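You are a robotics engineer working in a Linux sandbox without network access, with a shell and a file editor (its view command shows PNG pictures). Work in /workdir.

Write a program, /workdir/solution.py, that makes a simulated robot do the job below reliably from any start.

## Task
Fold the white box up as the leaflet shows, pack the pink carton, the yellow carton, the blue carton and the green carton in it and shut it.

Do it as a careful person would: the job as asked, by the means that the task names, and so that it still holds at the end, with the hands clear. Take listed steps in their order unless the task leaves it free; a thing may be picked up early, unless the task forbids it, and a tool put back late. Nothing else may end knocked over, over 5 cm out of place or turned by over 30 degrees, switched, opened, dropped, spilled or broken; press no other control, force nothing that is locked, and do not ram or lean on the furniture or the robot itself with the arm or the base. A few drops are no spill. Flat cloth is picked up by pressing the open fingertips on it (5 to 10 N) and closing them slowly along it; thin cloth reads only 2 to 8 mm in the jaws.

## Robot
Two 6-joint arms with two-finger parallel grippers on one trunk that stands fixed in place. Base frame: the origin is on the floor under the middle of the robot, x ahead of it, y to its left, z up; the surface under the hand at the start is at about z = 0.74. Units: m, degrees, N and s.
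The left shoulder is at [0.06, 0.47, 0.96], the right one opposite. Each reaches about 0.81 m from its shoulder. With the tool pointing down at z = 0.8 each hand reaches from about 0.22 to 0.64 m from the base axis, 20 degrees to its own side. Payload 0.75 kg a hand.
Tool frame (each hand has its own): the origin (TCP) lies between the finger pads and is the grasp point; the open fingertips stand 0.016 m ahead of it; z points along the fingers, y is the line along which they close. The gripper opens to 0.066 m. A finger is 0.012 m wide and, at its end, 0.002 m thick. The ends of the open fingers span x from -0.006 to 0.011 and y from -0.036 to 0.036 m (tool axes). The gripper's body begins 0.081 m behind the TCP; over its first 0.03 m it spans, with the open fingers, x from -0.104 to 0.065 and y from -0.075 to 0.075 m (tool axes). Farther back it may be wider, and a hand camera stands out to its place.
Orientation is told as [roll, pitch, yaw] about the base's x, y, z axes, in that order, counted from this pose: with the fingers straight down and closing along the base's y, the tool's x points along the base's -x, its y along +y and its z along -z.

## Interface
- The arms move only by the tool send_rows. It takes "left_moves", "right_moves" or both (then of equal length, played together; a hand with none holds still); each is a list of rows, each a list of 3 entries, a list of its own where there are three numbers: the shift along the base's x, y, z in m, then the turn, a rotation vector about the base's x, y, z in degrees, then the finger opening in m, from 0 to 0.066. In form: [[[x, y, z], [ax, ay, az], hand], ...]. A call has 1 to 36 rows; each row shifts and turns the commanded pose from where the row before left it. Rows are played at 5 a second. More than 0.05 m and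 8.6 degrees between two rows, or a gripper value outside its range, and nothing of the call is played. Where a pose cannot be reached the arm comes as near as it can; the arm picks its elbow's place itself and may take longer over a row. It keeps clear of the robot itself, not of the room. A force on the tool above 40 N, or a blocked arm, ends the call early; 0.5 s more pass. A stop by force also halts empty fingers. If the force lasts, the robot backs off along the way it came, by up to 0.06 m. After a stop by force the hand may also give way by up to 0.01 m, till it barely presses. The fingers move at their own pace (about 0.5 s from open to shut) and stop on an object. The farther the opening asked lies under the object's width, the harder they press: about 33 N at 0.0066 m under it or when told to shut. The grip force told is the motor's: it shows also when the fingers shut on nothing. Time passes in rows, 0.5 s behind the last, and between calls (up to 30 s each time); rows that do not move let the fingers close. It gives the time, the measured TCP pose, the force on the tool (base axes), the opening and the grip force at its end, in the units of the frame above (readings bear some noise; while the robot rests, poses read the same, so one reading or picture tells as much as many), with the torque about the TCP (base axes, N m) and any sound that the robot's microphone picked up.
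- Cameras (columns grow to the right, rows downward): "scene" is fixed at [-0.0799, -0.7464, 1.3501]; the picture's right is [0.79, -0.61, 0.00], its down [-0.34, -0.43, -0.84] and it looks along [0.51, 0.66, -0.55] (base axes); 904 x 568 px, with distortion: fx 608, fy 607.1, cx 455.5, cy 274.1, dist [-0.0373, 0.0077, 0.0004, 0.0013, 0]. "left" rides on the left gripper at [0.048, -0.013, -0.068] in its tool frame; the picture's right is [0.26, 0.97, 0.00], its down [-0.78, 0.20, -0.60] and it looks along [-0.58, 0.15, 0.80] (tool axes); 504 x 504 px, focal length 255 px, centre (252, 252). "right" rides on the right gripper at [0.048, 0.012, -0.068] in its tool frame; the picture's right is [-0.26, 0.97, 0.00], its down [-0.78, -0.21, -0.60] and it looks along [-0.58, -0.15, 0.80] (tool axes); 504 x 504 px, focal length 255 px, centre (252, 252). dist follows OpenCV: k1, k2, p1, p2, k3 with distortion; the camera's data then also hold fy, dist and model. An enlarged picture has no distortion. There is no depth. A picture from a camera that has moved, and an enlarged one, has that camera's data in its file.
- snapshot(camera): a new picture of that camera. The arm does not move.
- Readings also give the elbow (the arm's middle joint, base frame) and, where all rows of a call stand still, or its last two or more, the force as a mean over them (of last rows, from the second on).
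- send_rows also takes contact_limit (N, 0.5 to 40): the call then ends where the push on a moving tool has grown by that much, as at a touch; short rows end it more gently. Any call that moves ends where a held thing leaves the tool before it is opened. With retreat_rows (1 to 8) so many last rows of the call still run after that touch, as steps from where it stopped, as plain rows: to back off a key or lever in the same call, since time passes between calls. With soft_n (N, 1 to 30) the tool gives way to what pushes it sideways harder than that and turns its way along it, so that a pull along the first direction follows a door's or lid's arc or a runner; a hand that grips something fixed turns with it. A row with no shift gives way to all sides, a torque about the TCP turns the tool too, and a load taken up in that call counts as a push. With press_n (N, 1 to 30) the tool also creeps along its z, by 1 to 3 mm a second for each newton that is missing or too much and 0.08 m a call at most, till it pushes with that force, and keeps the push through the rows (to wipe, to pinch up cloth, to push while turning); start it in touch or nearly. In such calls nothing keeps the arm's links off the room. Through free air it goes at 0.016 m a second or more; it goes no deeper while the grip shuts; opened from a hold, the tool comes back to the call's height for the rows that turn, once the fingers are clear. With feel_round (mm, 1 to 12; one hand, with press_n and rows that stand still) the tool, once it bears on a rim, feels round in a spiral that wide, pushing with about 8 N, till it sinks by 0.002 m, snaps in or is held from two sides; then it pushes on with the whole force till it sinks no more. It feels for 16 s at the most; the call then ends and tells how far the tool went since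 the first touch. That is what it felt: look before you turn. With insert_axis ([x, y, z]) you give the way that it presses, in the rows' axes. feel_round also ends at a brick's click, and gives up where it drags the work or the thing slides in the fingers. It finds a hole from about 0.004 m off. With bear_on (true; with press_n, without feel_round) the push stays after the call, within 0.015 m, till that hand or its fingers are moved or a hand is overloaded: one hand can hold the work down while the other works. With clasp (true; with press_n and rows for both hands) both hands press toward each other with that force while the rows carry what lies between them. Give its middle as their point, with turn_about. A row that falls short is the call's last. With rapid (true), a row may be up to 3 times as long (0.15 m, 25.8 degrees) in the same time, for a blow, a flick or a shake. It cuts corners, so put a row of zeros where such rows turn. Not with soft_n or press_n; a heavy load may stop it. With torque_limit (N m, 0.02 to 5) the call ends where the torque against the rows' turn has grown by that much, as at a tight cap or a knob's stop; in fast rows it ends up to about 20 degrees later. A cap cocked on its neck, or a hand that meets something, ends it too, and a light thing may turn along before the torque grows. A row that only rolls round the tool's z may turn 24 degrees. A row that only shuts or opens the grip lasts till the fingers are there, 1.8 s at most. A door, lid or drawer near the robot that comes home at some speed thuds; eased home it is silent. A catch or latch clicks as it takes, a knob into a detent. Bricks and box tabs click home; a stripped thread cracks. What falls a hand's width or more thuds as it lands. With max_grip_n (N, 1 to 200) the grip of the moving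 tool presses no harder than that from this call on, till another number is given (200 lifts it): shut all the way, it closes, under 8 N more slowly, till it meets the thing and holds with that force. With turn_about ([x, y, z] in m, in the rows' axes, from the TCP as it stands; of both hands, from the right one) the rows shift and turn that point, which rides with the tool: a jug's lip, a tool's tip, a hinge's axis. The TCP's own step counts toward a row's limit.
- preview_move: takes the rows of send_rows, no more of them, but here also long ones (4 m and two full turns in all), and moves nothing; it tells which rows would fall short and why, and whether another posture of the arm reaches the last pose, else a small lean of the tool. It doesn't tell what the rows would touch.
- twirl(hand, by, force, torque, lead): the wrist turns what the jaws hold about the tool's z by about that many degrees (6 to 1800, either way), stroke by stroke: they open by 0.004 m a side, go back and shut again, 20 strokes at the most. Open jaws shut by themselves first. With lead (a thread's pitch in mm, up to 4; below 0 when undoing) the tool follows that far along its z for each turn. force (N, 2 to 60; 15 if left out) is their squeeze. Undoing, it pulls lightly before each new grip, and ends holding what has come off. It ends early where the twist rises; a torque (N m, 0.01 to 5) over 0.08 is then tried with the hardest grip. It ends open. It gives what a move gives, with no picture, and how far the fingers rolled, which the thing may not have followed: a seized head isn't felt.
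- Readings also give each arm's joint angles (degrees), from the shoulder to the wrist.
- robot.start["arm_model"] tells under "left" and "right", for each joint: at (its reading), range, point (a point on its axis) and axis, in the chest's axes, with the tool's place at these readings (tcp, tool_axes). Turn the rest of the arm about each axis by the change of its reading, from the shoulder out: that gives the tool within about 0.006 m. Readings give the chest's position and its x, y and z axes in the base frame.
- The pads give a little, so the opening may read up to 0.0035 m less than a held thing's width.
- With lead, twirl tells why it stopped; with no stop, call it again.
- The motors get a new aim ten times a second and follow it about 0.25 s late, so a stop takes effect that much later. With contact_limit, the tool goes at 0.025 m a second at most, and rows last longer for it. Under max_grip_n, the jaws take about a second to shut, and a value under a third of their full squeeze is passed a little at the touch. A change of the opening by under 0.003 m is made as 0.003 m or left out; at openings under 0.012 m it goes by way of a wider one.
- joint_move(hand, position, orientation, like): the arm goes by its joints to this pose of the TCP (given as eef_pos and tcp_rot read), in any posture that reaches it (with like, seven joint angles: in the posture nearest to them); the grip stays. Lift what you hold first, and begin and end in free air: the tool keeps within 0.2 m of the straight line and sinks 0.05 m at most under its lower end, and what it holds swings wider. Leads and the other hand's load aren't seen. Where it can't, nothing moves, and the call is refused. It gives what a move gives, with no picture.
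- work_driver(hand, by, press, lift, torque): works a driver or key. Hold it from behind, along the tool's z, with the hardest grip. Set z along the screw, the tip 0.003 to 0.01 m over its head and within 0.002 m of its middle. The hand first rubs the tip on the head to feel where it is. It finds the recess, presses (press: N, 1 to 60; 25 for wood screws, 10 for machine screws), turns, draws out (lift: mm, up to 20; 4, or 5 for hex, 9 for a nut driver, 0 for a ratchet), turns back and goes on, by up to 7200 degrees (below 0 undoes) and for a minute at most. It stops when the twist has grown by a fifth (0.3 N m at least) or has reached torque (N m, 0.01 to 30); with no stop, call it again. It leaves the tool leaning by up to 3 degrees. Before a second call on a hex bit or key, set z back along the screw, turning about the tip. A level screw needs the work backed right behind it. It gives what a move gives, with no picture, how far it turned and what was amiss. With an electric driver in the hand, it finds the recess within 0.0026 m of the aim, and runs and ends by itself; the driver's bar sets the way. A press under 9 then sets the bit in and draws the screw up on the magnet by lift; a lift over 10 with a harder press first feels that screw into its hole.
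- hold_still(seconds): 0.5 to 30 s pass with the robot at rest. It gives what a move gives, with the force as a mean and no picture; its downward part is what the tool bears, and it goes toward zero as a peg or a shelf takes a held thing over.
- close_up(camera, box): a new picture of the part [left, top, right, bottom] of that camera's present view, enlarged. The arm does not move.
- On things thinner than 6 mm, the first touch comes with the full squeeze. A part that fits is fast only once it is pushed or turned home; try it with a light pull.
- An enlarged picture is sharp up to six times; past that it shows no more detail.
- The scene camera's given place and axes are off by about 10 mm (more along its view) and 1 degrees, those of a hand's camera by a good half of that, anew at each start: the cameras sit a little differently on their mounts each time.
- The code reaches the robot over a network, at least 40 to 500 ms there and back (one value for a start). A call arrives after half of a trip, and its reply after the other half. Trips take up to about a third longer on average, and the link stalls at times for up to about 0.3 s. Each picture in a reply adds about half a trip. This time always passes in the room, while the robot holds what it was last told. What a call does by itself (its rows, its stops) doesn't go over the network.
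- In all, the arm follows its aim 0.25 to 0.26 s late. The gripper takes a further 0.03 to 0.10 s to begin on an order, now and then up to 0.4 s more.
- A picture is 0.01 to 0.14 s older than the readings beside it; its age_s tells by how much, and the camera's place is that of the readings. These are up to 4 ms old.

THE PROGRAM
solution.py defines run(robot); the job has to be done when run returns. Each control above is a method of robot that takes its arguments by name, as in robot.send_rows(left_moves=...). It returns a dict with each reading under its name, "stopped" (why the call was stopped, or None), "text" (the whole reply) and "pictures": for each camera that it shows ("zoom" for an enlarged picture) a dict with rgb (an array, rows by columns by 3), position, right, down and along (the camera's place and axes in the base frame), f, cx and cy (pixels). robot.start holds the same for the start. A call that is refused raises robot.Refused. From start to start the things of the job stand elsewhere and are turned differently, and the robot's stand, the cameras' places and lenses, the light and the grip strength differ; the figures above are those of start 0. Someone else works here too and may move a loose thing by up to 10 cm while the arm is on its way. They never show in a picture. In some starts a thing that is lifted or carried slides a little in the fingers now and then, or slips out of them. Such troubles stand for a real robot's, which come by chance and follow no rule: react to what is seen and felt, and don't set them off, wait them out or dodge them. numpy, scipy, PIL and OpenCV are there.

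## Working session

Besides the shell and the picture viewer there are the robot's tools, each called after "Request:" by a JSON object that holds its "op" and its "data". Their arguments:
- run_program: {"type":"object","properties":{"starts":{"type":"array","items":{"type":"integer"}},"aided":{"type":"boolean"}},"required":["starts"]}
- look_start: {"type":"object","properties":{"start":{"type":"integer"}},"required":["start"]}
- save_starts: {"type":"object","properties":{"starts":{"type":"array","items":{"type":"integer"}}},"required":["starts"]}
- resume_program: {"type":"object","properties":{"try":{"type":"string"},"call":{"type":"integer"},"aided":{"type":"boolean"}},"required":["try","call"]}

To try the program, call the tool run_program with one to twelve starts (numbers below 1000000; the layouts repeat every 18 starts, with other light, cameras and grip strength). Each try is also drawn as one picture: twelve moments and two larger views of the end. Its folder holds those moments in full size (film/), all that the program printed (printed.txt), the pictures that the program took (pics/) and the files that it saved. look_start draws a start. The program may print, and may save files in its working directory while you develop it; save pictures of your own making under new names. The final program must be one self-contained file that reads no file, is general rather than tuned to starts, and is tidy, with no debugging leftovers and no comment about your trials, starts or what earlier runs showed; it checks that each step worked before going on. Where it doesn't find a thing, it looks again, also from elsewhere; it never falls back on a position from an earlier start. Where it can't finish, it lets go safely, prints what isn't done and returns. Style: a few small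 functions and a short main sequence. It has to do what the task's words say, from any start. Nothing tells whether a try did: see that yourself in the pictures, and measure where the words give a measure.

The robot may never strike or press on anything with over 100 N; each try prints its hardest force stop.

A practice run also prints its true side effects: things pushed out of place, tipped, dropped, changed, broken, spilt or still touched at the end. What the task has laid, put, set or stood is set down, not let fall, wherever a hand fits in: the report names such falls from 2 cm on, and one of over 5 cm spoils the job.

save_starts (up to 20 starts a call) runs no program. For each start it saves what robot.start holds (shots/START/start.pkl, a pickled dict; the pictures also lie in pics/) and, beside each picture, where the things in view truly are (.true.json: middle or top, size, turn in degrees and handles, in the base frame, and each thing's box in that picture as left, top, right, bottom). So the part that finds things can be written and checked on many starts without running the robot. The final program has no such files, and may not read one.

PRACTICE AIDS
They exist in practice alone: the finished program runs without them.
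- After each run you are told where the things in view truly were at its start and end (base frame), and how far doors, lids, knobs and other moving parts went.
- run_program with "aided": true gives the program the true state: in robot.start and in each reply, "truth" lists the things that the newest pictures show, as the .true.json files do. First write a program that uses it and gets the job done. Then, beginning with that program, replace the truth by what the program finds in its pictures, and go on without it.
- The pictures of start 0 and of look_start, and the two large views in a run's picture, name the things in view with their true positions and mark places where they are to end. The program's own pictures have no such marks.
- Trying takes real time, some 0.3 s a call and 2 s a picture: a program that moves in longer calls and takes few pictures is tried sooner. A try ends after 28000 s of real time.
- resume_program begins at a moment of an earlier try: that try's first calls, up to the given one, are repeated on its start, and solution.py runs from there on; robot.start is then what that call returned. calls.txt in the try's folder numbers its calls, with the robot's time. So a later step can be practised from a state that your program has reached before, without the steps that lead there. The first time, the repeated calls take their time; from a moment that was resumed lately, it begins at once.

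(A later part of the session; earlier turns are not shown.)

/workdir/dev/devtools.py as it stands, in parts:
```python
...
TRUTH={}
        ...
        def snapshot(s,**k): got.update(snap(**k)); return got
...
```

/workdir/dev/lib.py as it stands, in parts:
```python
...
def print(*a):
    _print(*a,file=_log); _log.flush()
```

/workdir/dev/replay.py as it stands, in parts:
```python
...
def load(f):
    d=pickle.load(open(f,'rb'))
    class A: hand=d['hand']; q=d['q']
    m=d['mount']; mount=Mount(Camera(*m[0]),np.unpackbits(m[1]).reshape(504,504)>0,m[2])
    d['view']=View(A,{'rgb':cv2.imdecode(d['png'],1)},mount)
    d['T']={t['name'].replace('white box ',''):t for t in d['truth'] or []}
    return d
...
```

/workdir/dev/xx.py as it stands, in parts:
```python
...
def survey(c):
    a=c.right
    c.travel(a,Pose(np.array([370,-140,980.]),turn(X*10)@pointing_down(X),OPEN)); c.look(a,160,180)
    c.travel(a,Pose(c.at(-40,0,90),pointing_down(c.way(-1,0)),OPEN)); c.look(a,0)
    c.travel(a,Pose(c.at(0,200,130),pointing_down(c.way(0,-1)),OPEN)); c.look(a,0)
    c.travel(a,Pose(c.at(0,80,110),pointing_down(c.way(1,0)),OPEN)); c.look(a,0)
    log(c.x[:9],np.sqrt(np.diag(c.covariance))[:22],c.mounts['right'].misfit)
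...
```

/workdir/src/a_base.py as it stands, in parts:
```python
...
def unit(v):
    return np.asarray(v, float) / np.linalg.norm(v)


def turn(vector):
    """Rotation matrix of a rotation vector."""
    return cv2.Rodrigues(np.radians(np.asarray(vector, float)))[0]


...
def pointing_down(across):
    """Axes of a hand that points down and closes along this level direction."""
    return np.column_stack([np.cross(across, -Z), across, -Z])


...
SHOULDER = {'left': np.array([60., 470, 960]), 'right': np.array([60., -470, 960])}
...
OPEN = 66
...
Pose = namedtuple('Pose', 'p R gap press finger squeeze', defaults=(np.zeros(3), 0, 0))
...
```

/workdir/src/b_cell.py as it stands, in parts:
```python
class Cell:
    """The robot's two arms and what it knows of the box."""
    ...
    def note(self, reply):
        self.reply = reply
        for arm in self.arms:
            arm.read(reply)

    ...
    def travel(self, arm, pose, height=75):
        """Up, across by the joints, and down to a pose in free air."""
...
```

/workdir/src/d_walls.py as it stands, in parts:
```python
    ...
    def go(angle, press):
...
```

```bash
cd /workdir && cat src/d_walls.py dev/devtools.py dev/xc.py dev/x.py dev/go.sh dev/b2.py dev/lg.py
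```

```text
# ---------------------------------------------------------------- the ears

def ear_grip(cell, name, angle, side, rise=0.0):
    """Place and axes of a hand that holds an ear from above when it is bent by this angle."""
    x, k = cell.x.copy(), NAMES.index(name)
    x[angle_index(name)] = angle
    Rs, shifts = place_panels(x[CENTRE], x[YAW], x[ANGLES])
    sx, sy = np.sign(PANELS[name].crease)
    across, down = Rs[k][:, 2] * side, Rs[k][:, 0] * -sx
    return (Rs[k] @ (sx * (130 + rise), sy * 112.5, 0) + shifts[k],
            np.column_stack([np.cross(across, down), across, down]))


def fold_ear(cell, arm, name, bend):
    """Take an ear by its top edge and swing it about its crease."""
    start = cell.angle(name)
    side = min((1, -1), key=lambda k: abs(inverse(arm.hand, *ear_grip(cell, name, 65, k))[5]))

    def hold(angle, gap, rise=0.0, squeeze=0.0):
        return Pose(*ear_grip(cell, name, angle, side, rise), gap, squeeze=squeeze)

    cell.travel(arm, hold(start, 24, 40))
    cell.move(arm, [hold(start, 24)], shift=12)
    cell.move(arm, [hold(start, 0)], max_grip_n=10)
    cell.move(arm, [hold(angle, 0) for angle in np.linspace(start, bend, 20)], angle=7)
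    etrace(cell, arm, name, hold(bend, 0))
    cell.wait(2)
    cell.move(arm, [hold(angle, 0) for angle in np.linspace(bend, set_after(bend), 9)], angle=7)
    cell.move(arm, [hold(set_after(bend), 16), hold(set_after(bend), 16), hold(set_after(bend), 16, 40)],
              max_grip_n=200)
    cell.expect(name, set_after(bend), 5)
    cell.inspect(arm, np.array(PANELS[name].crease) * 0.4, creases=[(name, start, 110)])


# ---------------------------------------------------------------- the front wall

def on_front_wall(angle, height):
    """A point of the front wall's outer face, in the section through its crease."""
    return np.array([height * cos(angle) + HALF_CARD * sin(angle), height * sin(angle) + HALF_CARD * (1 - cos(angle))])


def on_rolled_wall(angle):
    """The point near the inner wall's edge where a fingertip rolls it in, at this angle from upright."""
    return np.array([-2 - 41 * sin(angle), 57 + 41 * cos(angle)])


def leaning_back(cell, lean):
    """Axes of a hand that leans over the lid, its fingers side by side along the front wall."""
    return turn(cell.way(-lean, 0)) @ pointing_down(cell.way(-1, 0))


def pin_base(cell, arm):
    R = leaning_back(cell, 25)
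    cell.travel(arm, Pose(cell.at(0, 25, 15), R, 40), height=95)
    cell.move(arm, [Pose(cell.at(0, 25, CARD + 2), R, 40, -Z * press) for press in (2, 28)])


def raise_front_wall(cell, section):
    """Lift the front wall by the inner wall, till the outer fingertip fits under it and can push it upright."""
    arm, inner = section.arm, cell.angle('inner wall')

    def holding(front, gap, reach=38):
        slope = front + 5 + min(inner, 85 - front)
        place = 60 * np.array([cos(front), sin(front)]) + reach * np.array([cos(slope), sin(slope)])
        return section.pose(MIDDLE, *place + (0, HALF_CARD), 90 - slope, gap)

    if cell.angle('front wall') < 20:
        cell.travel(arm, holding(0, 40, 70), height=85)
        cell.move(arm, [holding(0, 40)], shift=15)
        cell.move(arm, [holding(0, 0)], max_grip_n=12)
        cell.move(arm, [holding(front, 0) for front in (12, 24, 38, 52)], shift=7)
        cell.wait(0.5)
        cell.move(arm, [holding(front, 0) for front in (40, 28)], shift=7)
        cell.move(arm, [holding(28, OPEN)] * 2 + [section.pose(OUTER, 72, 25, 20, OPEN)], shift=15, max_grip_n=200)
    cell.move(arm, [section.pose(OUTER, 62, 14, 33, OPEN)], shift=15)
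    cell.move(arm, [section.pose(OUTER, *on_front_wall(front, 44), 33 + front / 7, OPEN, pull=3)
                    for front in (20, 35, 50, 65, 87)], shift=7)


def roll_inner_wall(cell, section):
    """Push the inner wall down into the box with the inner fingertip, while the outer backs the front wall."""
    arm = section.arm

    def go(angle, press):
        inner = on_rolled_wall(angle)
        across = np.array([2.5, min(44, inner[1])]) - inner
        cell.move(arm, [section.pose(INNER, *inner, atan2(-across[1], across[0]), np.linalg.norm(across), press)],
                  shift=5, angle=4)
        x, z = section.tip(arm, INNER) - (-2, 57)
        peek(cell, arm, section, '%d/%d' % (angle, press))
        return atan2(-x, z)

    for angle in (58, 78, 98):
        angle = go(angle, 0)
    press = 8
    for _ in range(20):
        before, angle = angle, go(min(angle + 12, 168), press * (sin(angle) + 0.4 * (angle > 130)))
        if arm.opening < 16:
            return
        press = min(24, press + 4 * (angle < before + 6))
    raise Failed('the inner wall does not roll in')


def press_tabs_home(cell, section):
    """Bear on the wall top with the right hand while the left squeezes the tabs into their slots."""
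    left, right, R = cell.left, cell.right, turn(cell.way(0, 6)) @ leaning_back(cell, 6)
    cell.move(right, [Pose(cell.at(0, 25, 20), right.goal().R, OPEN), Pose(cell.at(20, 25, 95), right.goal().R, OPEN),
                      Pose(cell.at(70, -10, 105), R, OPEN), Pose(cell.at(88, -75, 105), R, OPEN)])
    for name, angle in (('front wall', 90), ('wall top', 45), ('inner wall', 125), ('left side', 88),
                        ('right side', 88), ('left front ear', 90), ('right front ear', 90)):
        cell.expect(name, angle, 3)
    cell.look(right, 12, 4)
    cell.move(right, [Pose(cell.at(80, -76, 72), R, 0)])
    right.trim()
    press = 14
    cell.move(right, [Pose(cell.at(80, -76, z), R, 0) for z in (72, 63)], shift=5)
    cell.move(left, [left.goal()._replace(gap=0)], max_grip_n=4)
    for grip in (4, 4, 8, 12, 18, 28, 28):
        cell.move(right, [Pose(cell.at(80, -76, 57), R, 0, -Z * press)] * 2)
        press = firmer(right, press)
        cell.move(left, [left.goal()._replace(gap=0)], max_grip_n=grip)
        peek(cell, left, section, 'g%s' % grip); log('   right', Section(cell,right,(0,-81.5),(0,-1)).tip(right, MIDDLE), right.force, press)


# ======== development only
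import pickle, builtins
np.set_printoptions(precision=1, suppress=True, linewidth=170)
_log=open('log.txt','w')
def log(*a):
    builtins.print(*a,file=_log); _log.flush()
TRUTH={}
def note(r):
    for t in r.get('truth',[]) or []: TRUTH[t['name'].replace('white box ','')]=t
def short(n): return ''.join(w[0] for w in n.split())
def true_angles(r=None):
    T={t['name'].replace('white box ',''):t for t in (r or {}).get('truth',[]) or []} if r else TRUTH
    return ' '.join('%s=%.1f'%(short(k),t['now']) for k,t in sorted(T.items()) if 'now' in t and abs(t['now'])>0.15)
def save(c):
    with open('states.pkl','ab') as f: pickle.dump((c.reply['clock'],{k:v for k,v in c.__dict__.items() if k in ('x','covariance','memo')},{h:(tuple(m.camera),np.packbits(m.clear),m.misfit) for h,m in c.mounts.items()},[{k:(tuple(v) if k=='last' else v) for k,v in a.__dict__.items()} for a in c.arms]),f)
_move,_look,_init=Cell.play,Cell.look,Cell.__init__
def _i(c,robot):
    _init(c,robot)
    if 'SAVED' in globals():
        _,d,m,arms=SAVED; c.__dict__.update(d)
        c.mounts={h:Mount(Camera(*v[0]),np.unpackbits(v[1]).reshape(504,504)>0,v[2]) for h,v in m.items()}
        for a,d in zip(c.arms,arms): a.__dict__.update(d); a.last=Pose(*a.last)
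def _m(c,paths,**k):
    for arm,path in paths.items():
        bad,q=[],arm.want
        for p in path:
            q=inverse(arm.hand,p.p,p.R,q)
            if not can_take(arm.hand,p.p,p.R,q): bad.append((p,q))
        if bad: log('   REACH',arm.hand,len(bad),'of',len(path),'d%.0f'%np.linalg.norm(wrist_from_shoulder(arm.hand,*bad[-1][0][:2])),bad[-1][1])
    ok=_move(c,paths,**k); note(c.reply)
    if not ok: log('   STOP t%.0f'%c.reply['clock'],(c.reply['stopped'] or '')[:75],[v for k,v in c.reply.items() if 'out of reach' in k])
    s=[v for k,v in c.reply.items() if ('sound' in k or 'heard' in k) and v]
    if s: log('   SOUND',s)
    save(c); return ok
NLOOK=[0]
def _l(c,arm,*a,**k):
    before=dict(x=c.x.copy(),cov=c.covariance.copy()); snap=c.robot.snapshot; got={}
    class R:
        def snapshot(s,**k): got.update(snap(**k)); return got
    robot,c.robot=c.robot,R()
    try: ok=_look(c,arm,*a,**k)
    finally: c.robot=robot
    note(got); view,x,exp,found=c.seen; t=TRUTH.get('white box'); NLOOK[0]+=1
    c.reply['clock']=got.get('clock',c.reply['clock'])
    err='err %s %.0f'%(x[18:20]-np.array(t['centre'][:2])*1e3,wrap(x[YAW]-t['yaw'])) if t and any(u['name']=='white box' for u in got['truth']) else ''
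    log('look%d'%NLOOK[0],arm.hand[0],'t%.0f'%c.reply['clock'],'ok' if ok else 'FAIL','%d/%d'%(len(found),len(exp)),x[18:22],err,'|',' '.join('%s=%.0f'%(short(n),v) for n,v in zip(NAMES[1:],x[ANGLES]) if abs(v)>1),'| true',true_angles(got))
    im=view.rgb[...,::-1].copy(); cam=view.camera(x); uv=pixels(cam,rim_points(*place_panels(x[CENTRE],x[YAW],x[ANGLES]),slice(None)))
    for i in exp: cv2.circle(im,tuple(np.int32(uv[i]+.5).tolist()),1,(0,200,0) if i in found else (0,0,255),-1)
    cv2.imwrite('look%02d.jpg'%NLOOK[0],im)
    pickle.dump(dict(before,hand=arm.hand,q=view.q,png=cv2.imencode('.png',view.rgb)[1],mount=(tuple(view.mount.camera),np.packbits(view.mount.clear),view.mount.misfit),a=a,k=k,truth=got.get('truth'),after=x),open('look%02d.pkl'%NLOOK[0],'wb'))
    save(c); return ok
Cell.play,Cell.look,Cell.__init__=_m,_l,_i

def trace(c,a,S,tag,name):
    if name in('wall top','inner wall'): name='wall top,inner wall'
    p,R=a.pose(); lean=turn_vector(R@pointing_down(S.side*S.out).T); t=TRUTH.get('white box')
    log('%-6s t%.0f'%(tag,c.reply['clock']),'o',S.tip(a,1),'i',S.tip(a,-1),'l %.1f'%(lean@S.axis),'F',np.array([a.force@S.out,a.force@S.axis,a.force[2]]).round().astype(int),'g %.1f/%.0f'%(a.opening,a.grip),*[TRUTH.get(n,{}).get('now') for n in name.split(',')])
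def etrace(c,a,name,pose):
    p,R=a.pose(); r=c.robot.snapshot(camera='scene'); note(r)
    log(name,'t%.0f'%c.reply['clock'],'err',p-pose.p,turn_vector(R@pose.R.T),'F',a.force,'g %.1f/%.0f'%(a.opening,a.grip),true_angles(r),TRUTH['white box']['centre'],TRUTH['white box']['yaw'])
def peek(c,a,S,tag,box=None):
    r=c.robot.close_up(camera='scene',box=box) if box else c.robot.snapshot(camera='scene'); note(r); t=TRUTH['white box']
    p,R=a.pose(); lean=turn_vector(R@pointing_down(S.side*S.out).T)
    log('%-6s t%.0f'%(tag,c.reply['clock']),'o',S.tip(a,1),'i',S.tip(a,-1),'l %.0f'%(lean@S.axis),'F',np.array([a.force@S.out,a.force@S.axis,a.force[2]]).round().astype(int),'g %.0f/%.0f'%(a.opening,a.grip),true_angles(r),(np.array(t['centre'])*1e3).round().astype(int),t['yaw'])
def rep(c,a,S,tag,name):
    p,R=a.pose(); lean=turn_vector(R@pointing_down(S.side*S.out).T); t=TRUTH.get('white box')
    log('%-7s t%.0f'%(tag,c.reply['clock']),'out',S.tip(a,1),'in',S.tip(a,-1),'lean %.1f pitch %.1f yaw %.1f'%(lean@S.axis,lean@S.out,lean[2]),'F',np.array([a.force@S.out,a.force@S.axis,a.force[2]]).round(),'gap %.1f'%a.opening,a.grip,'ang',[TRUTH.get(n,{}).get('now') for n in name.split(',')],t and '%.0f'%((np.array(t['centre'])*1e3-S.origin)@S.out))
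def survey(c):
    a=c.right
    c.travel(a,Pose(np.array([370,-140,980.]),turn(X*10)@pointing_down(X),OPEN)); c.look(a,160,180)
    c.travel(a,Pose(c.at(-40,0,90),pointing_down(c.way(-1,0)),OPEN)); c.look(a,0)
    c.travel(a,Pose(c.at(0,200,130),pointing_down(c.way(0,-1)),OPEN)); c.look(a,0)
    c.travel(a,Pose(c.at(0,80,110),pointing_down(c.way(1,0)),OPEN)); c.look(a,0)
    log(c.x[:9],np.sqrt(np.diag(c.covariance))[:22],c.mounts['right'].misfit)
def between(S,o,i,press=0,squeeze=0):
    d=np.array(o)-i
    return S.pose(INNER,*i,atan2(-d[1],d[0]),np.linalg.norm(d),press,0,squeeze)
def on_front(f,h): return np.array([h*cos(f)+1.5*sin(f),h*sin(f)+1.5-1.5*cos(f)])
def chain(f,w,i,reach,off=1.5):
    ways=np.array([[cos(a),sin(a)] for a in (f,f+w,f+w+i,f+w+i-90)])
    return np.array([0,1.5])+np.array([53.5,6.5,reach,off])@ways
def cal_left(c):
    l=c.left
    for i,(p,w,tilt) in enumerate((((0,-230,170),(1,0),0),((0,-170,90),(0,1),0),((-30,-200,110),(-1,0),25),((20,-190,110),(1,0),25))):
        c.travel(l,Pose(c.at(*p),turn(c.way(1,0)*tilt)@pointing_down(c.way(*w)),OPEN)); c.look(l,30 if i==0 else 0)
def run(robot):
    c=Cell(robot); a=c.right; name='left lid wing'; point,length=FLAPS[name]; B=[560,250,760,380]
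    side=None
    for lean0,grip,fast,rate in ((2.8,9,0,2.5),(2.8,9,1,3),(4,9,1,3),(2.8,14,1,5)):
        side=hover(c,a,name,-17).side; c.look(a,12,3)
        S=Section(c,a,point,PANELS[name].outward,side); pin,gap=straddle(c,name); press=30
        log('variant',lean0,grip,fast,rate,'angle',c.angle(name))
        c.move(a,[S.pose(INNER,pin,z,lean0,gap) for z in (15,8)],shift=12)
        c.move(a,[S.pose(INNER,pin,CARD,lean0,gap,f) for f in (2,press)]); rep(c,a,S,'press',name)
        pin=S.tip(a,INNER)[0]; edge=length-pin; press=firmer(a,press)
        if fast:
            c.move(a,[S.pose(INNER,pin,CARD,lean0,edge-1,press,0,5)]*3+[S.pose(INNER,pin,CARD,-9,edge-2,press,0,6)],angle=rate,max_grip_n=grip); peek(c,a,S,'fast')
        else:
            for k in range(2): c.move(a,[S.pose(INNER,pin,CARD,lean0,edge-1,press,0,6)]*2,max_grip_n=grip); peek(c,a,S,'close')
            for l in (0,3,6,9): c.move(a,[S.pose(INNER,pin,CARD,-l,edge-1,press,0,6)]); peek(c,a,S,'r%d'%l)
        c.move(a,[S.pose(INNER,pin,CARD,0,OPEN,10),S.pose(INNER,pin,30,0,OPEN)],shift=12,max_grip_n=200)
#!/bin/bash
cd /workdir; cat dev/xc.py dev/x.py > dev/xx.py; python3 dev/b2.py dev/xx.py "$@"
"""b2.py exp.py [run clock] : solution.py = src/*.py + devtools + exp (+ saved state)"""
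import sys,pickle,glob
src=''.join(open(f).read() for f in sorted(glob.glob('/workdir/src/*.py')))
if sys.argv[1]!='final':
    src+=open('/workdir/dev/devtools.py').read()
    if len(sys.argv)>2:
        d=glob.glob('/workdir/runs/%03d_*'%int(sys.argv[2].split(':')[0])+(sys.argv[2].split(':')[1] if ':' in sys.argv[2] else ''))[0]; t=float(sys.argv[3]); f=open(d+'/states.pkl','rb'); S=[]
        try:
            while True: S.append(pickle.load(f))
        except EOFError: pass
        st=min(S[::-1],key=lambda x:abs(x[0]-t))
        import zlib,base64
        src+='import zlib,base64\nSAVED=pickle.loads(zlib.decompress(base64.b64decode(%r)))\n'%base64.b64encode(zlib.compress(pickle.dumps(st)))
        calls=[l.split() for l in open(d+'/calls.txt')]
        print(d.split('/')[-1],'clock',st[0],'call',min(calls,key=lambda l:abs(float(l[1])-st[0]))[:4])
    src+=open(sys.argv[1]).read()
compile(src,'solution.py','exec')
open('/workdir/solution.py','w').write(src)
"""compact log of the last run: looks show only creases that changed"""
import sys,re,glob
n=sys.argv[1] if len(sys.argv)>1 and sys.argv[1]!='-' else sorted(glob.glob('/workdir/runs/*'))[-1].split('/')[-1][:3]
skip=re.compile(sys.argv[2]) if len(sys.argv)>2 else None
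for d in sorted(glob.glob('/workdir/runs/%s*'%n)):
    print(d.split('/')[-1]); E={};T={}
    for l in open(d+'/log.txt'):
        l=re.sub(r' +',' ',l.strip()).replace('[ ','[').replace(' ]',']')
        m=re.match(r'(look\d+ .*?)\|(.*)\| true(.*)',l)
        if m:
            e,t=[{k:float(v) for k,v in re.findall(r'(\w+)=([-\d.]+)',s)} for s in m.group(2,3)]
            ch=[k for k in sorted(set(e)|set(t)) if abs(e.get(k,0)-E.get(k,0))>2.5 or (k in t and abs(t[k]-T.get(k,0))>2)]
            for k in ch: E[k]=e.get(k,0); T[k]=t.get(k,T.get(k,0))
            l=re.sub(r'(\d)\.\d*(?=[ \]])',r'\1',m.group(1).split('err')[0])+('e'+m.group(1).split('err')[1] if 'err' in m.group(1) else '')+' '.join('%s=%.0f/%s'%(k,e.get(k,0),'%.0f'%t[k] if k in t else '?') for k in ch)
        else:
            def f(m):
                k,v=m.group(1),float(m.group(2))
                if abs(v-T.get(k,0))<1: return ''
                T[k]=v; return ' %s=%.0f'%(k,v)
            l=re.sub(r' (\w+)=([-\d.]+)',f,l)
        if not (skip and skip.search(l)): print(l[:200])
    p=open(d+'/printed.txt').read().strip().split('\n')
    print('\n'.join(x[:200] for x in p[-3:]))
```

```bash
cd /workdir
python3 dev/lg.py 060; ls runs/060_start15 runs/060_start15/film; ls pics | head -50; python3 -c "
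import json;d=json.load(open('shots/15/pics/'+sorted(__import__('os').listdir('shots/15/pics'))[0]));print(str(d)[:300])"; ls shots/15 shots/15/pics
```

```text
060_start15
look1 r t746 ok 69/88 [286 -111 738 182] e [-2.4 1.5] 0 fw=89/? iw=97/? lbe=69/68 lfe=90/? llw=3/0 ls=88/89 rbe=74/72 rfe=90/? rs=88/? wt=83/?
variant 2.8 9 0 2.5 angle 2.994546418996306
press t749 out [50.6 -0.] in [-14.8 2.9] lean 2.6 pitch -0.1 yaw 0.0 F [3. 1. 22.] gap 65.5 0.1 ang [0.2] -90
close t750 o [47.8 0.1] i [-14.6 3.] l 3 F [0 1 23] g 62/7 [289 -113 742] -178.0
close t751 o [46. 0.1] i [-14. 2.9] l 3 F [1 0 24] g 60/8 [289 -113 742] -178.0
r0 t752 o [45.8 2.7] i [-14.3 2.8] l 0 F [3 0 25] g 60/7 llw=4 [289 -113 742] -178.0
r3 t753 o [45.7 6.1] i [-13.9 3.] l -3 F [0 -1 28] g 60/7 llw=8 [289 -113 742] -178.0
r6 t755 o [45. 9.1] i [-14. 3.] l -6 F [0 0 29] g 59/8 llw=12 [289 -113 742] -178.0
r9 t756 o [42.3 11.4] i [-14. 3.] l -9 F [-3 -2 29] g 57/0 [289 -113 742] -178.0
look2 r t759 ok 64/88 [286 -111 738 182] e [-2.6 1.4] 0 llw=3/0
variant 2.8 9 1 3 angle 2.5868876481643315
press t762 out [49.4 -0.2] in [-16.1 2.8] lean 2.7 pitch -0.2 yaw -0.0 F [-2. 1. 21.] gap 65.5 0.0 ang [0.2] -90
fast t764 o [44.3 12.4] i [-15.5 3.1] l -9 F [0 0 30] g 60/8 llw=16 [289 -113 742] -178.0
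look3 r t767 ok 84/109 [286 -112 738 182] e [-2.4 1.] 0 llw=2/1
variant 4 9 1 3 angle 2.23703804269629
press t770 out [49.5 -0.2] in [-15.1 3.7] lean 3.5 pitch -0.1 yaw 0.2 F [-4. 1. 24.] gap 64.7 0.1 ang [0.7] -90
fast t772 o [44.4 11.9] i [-9.1 3.2] l -9 F [5 1 20] g 54/6 llw=16 [290 -113 742] -178.0
look4 r t776 ok 78/108 [285 -111 738 181] e [-2.7 1.2] -0 llw=2/1
variant 2.8 14 1 5 angle 2.0405671698679417
press t778 out [48. 0.1] in [-17.8 3.1] lean 2.6 pitch -0.3 yaw 0.2 F [1. -0. 18.] gap 65.9 0.1 ang [1.0] -90
fast t780 o [44. 12.8] i [-16.5 3.1] l -9 F [3 -1 28] g 61/13 llw=18 rs=89 [288 -113 742] -178.0

runs/060_start15:
calls.txt
film
film.png
log.txt
look01.jpg
look01.pkl
look02.jpg
look02.pkl
look03.jpg
look03.pkl
look04.jpg
look04.pkl
pics
printed.txt
solution.py
states.pkl

runs/060_start15/film:
00_692s.png
01_730s.png
02_750s.png
03_751s.png
04_752s.png
05_753s.png
06_755s.png
07_756s.png
08_764s.png
09_772s.png
10_781s.png
11_782s.png
m_left.png
m_right.png
o.png
rp
s.png
sheet0.png
sheet1.png
sheet2.png
t06.png
t07.png
t08.png
{'position': [0.2728, 0.1362, 1.0812], 'right': [-0.2534, 0.9673, 0.0142], 'down': [0.7839, 0.1967, 0.5889], 'along': [0.5668, 0.1603, -0.8081], 'f': 255.4, 'cx': 252.0, 'cy': 252.0, 'age_s': 0.032}
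shots/15:
pics
start.pkl

shots/15/pics:
000_left.json
000_left.png
000_left.true.json
000_right.json
000_right.png
000_right.true.json
000_scene.json
000_scene.png
000_scene.true.json
```

View /workdir/start0/pics/000_scene.png

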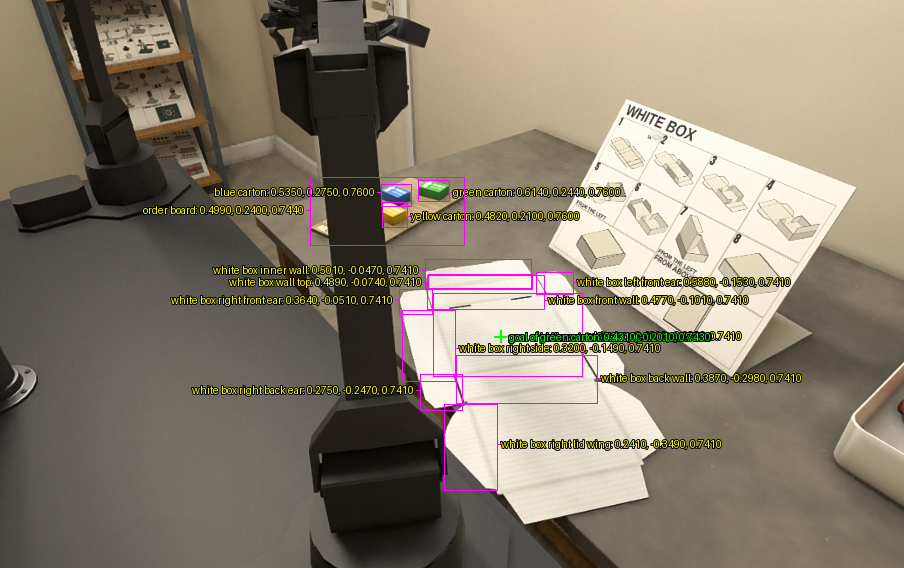

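```bash
cd /workdir && python3 dev/lg.py 059 | cut -c1-150 | head -70
```

```text
059_start15
look1 r t701 ok 147/164 [288 -104 738 181] e [-2.6 0.9] 1 fw=90/90 iw=97/97 lbe=71/68 lfe=90/? ls=87/89 rbe=74/72 rfe=90/? rs=88/89 wt=83/82
p15 t705 o [-8.6 57.4] i [-8.6 57.4] l -4 F [-1 2 15] g 0/22 [291 -105 742] -179.0
p28 t706 o [-8.7 57.4] i [-8.7 57.4] l -5 F [0 1 21] g 0/22 [291 -105 742] -179.0
p38 t708 o [-9.4 56.9] i [-9.4 56.9] l -5 F [2 0 26] g 0/22 iw=96 wt=84 [291 -105 742] -179.0
p46 t709 o [-9.8 56.4] i [-9.8 56.4] l -5 F [2 1 27] g 0/22 fw=90 iw=91 wt=89 [291 -105 742] -179.0
up t710 o [-8. 89.9] i [-8. 89.9] l -5 F [0 0 -2] g 0/22 fw=90 [289 -112 742] -179.0
look2 r t720 FAIL 46/90 [287 -104 739 181] e [-1.6 7.7] 1 
press t722 o [48.4 -0.2] i [-16.6 2.9] l 2.7 F [0 2 21] g 65.1/0 0.0
sw153/20 t733 o [-10.7 8.6] i [-15.1 4.2] l -44.4 F [3 1 9] g 6.2/0 0.2
sw149/30 t734 o [-10.1 9.4] i [-15.5 3.8] l -45.5 F [8 1 17] g 7.8/0 0.2
look3 r t743 ok 151/194 [286 -112 738 182] e [-2.5 0.9] 0 llw=4/0
look4 r t746 ok 85/108 [286 -112 738 182] e [-2.7 1.] 0 
press t748 o [49.1 0.1] i [-15.9 3.] l 2.6 F [2 1 18] g 65.1/0 0.2
STOP t757 stopped in row 3 (right hand): the force on the tool passed its limit at 46 []
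look5 r t765 ok 165/198 [286 -111 738 182] e [-2.4 1.1] 0 
look6 r t768 ok 78/96 [286 -111 738 182] e [-2.6 1.3] 0 
press t770 o [49.3 0.2] i [-16.6 3.] l 2.5 F [1 -1 23] g 65.9/0 0.2
sw169/32 t786 o [-13.9 5.8] i [-15.5 4.2] l -44.9 F [7 1 14] g 2.3/0 0.1
look7 r t795 ok 167/201 [287 -111 738 182] e [-2. 1.2] -0 
look8 r t798 ok 76/101 [286 -111 738 182] e [-2.1 1.3] -0 
press t800 o [48.2 -0.1] i [-16.4 3.1] l 2.9 F [-3 -1 19] g 64.7/0 0.1
sw173/31 t811 o [-13.1 4.7] i [-14.2 3.6] l -44.6 F [5 2 14] g 1.6/0 0.2
look9 r t819 ok 165/204 [286 -113 738 182] e [-2.2 0.7] 1 
look10 r t822 ok 88/111 [286 -113 738 182] e [-2.5 0.8] 1 
press t825 o [48.5 -0.] i [-16.6 3.] l 2.7 F [2 2 20] g 65.1/0 0.2
sw150/33 t836 o [-11. 9.5] i [-16.8 3.7] l -44.7 F [5 2 15] g 8.2/0 0.1
sw179/39 t837 o [-16.7 3.4] i [-16.7 3.4] l -44.8 F [3 2 20] g 0.0/0 0.1
look11 r t846 ok 163/202 [284 -115 738 182] e [-2. 0.4] 0 
look12 r t849 ok 89/107 [283 -115 738 182] e [-2.1 0.6] 0 lbe=68/68
press t851 o [48.6 0.] i [-17.2 3.] l 2.6 F [-3 1 27] g 65.9/0 0.2
sw176/27 t863 o [-15. 4.] i [-15. 4.] l -45.2 F [4 2 15] g 0.0/0 0.2
look13 r t872 ok 168/207 [287 -115 738 182] e [-2.5 0.5] 1 
look14 r t875 ok 83/101 [287 -115 738 182] e [-2.5 0.6] 1 
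press t877 o [48.5 0.] i [-16.6 3.] l 2.7 F [-2 0 20] g 65.1/0 0.2
STOP t886 stopped in row 5 (right hand): the force on the tool passed its limit at 44 []
look15 r t893 ok 159/197 [288 -115 738 182] e [-2.3 1.3] 1 
look16 r t896 ok 93/116 [288 -115 738 182] e [-2.3 1.4] 1 
press t898 o [47.2 -0.1] i [-17.4 2.9] l 2.7 F [0 1 24] g 64.7/0 0.6
sw173/42 t910 o [-14.7 4.9] i [-15.6 4.1] l -44.5 F [6 2 14] g 1.2/0 16.2
look17 r t919 ok 163/200 [288 -117 738 182] e [-1.7 1.3] 1 llw=10/12
look18 r t922 ok 81/102 [287 -117 738 182] e [-2.4 1.3] 1 
press t924 o [47. 0.1] i [-17.6 3.2] l 2.8 F [-4 0 18] g 64.7/0 12.3
sw81/36 t938 o [14.6 36.5] i [-17.4 4.1] l -45.3 F [8 0 17] g 45.6/2 73.2
sw82/40 t939 o [14.3 36.7] i [-17.1 4.1] l -46.0 F [9 0 22] g 45.2/7 73.8
look19 r t947 ok 168/208 [285 -117 738 181] e [-1.7 0.6] 1 llw=40/41
  File "solution.py", line 788, in fold_flap
    raise Failed(f'the {name} does not stay folded')
<run_path>.Failed: the left lid wing does not stay folded
```

```bash
cd /workdir && cat > dev/x.py <<'E'
def run(robot):
    c=Cell(robot); l=c.left; out=[]
    def shot(a):
        r=robot.snapshot(camera=a.hand); p=dict(r['pictures'][a.hand]); p['rgb']=cv2.imencode('.png',p['rgb'])[1]
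        out.append(dict(hand=a.hand,q=a.q.copy(),pic=p,truth=r['truth'])); note(r)
    survey(c)
    c.travel(c.right,Pose(np.array([330,-200,960.]),turn(Y*-15)@pointing_down(Y),OPEN)); shot(c.right)
    c.travel(c.right,Pose(np.array([300,-330,960.]),pointing_down(Y),OPEN)); shot(c.right)
    c.travel(l,Pose(np.array([420,200,980.]),turn(Y*15)@pointing_down(Y),OPEN)); shot(l)
    for n in ('pink carton','green carton'):
        if n in TRUTH:
            p=np.array(TRUTH[n]['centre'])*1e3; d=unit((p-SHOULDER['left'])*[1,1,0]); far=np.linalg.norm((p-SHOULDER['left'])[:2])
            R=turn(np.cross(Z,d)*-np.clip((far-480)/5,0,35))@pointing_down(np.cross(Z,d))
            c.travel(l,Pose(p-R[:,2]*110,R,OPEN)); shot(l)
    pickle.dump(out,open('shots.pkl','wb'))
E
dev/go.sh
```

```text
(no output)
```

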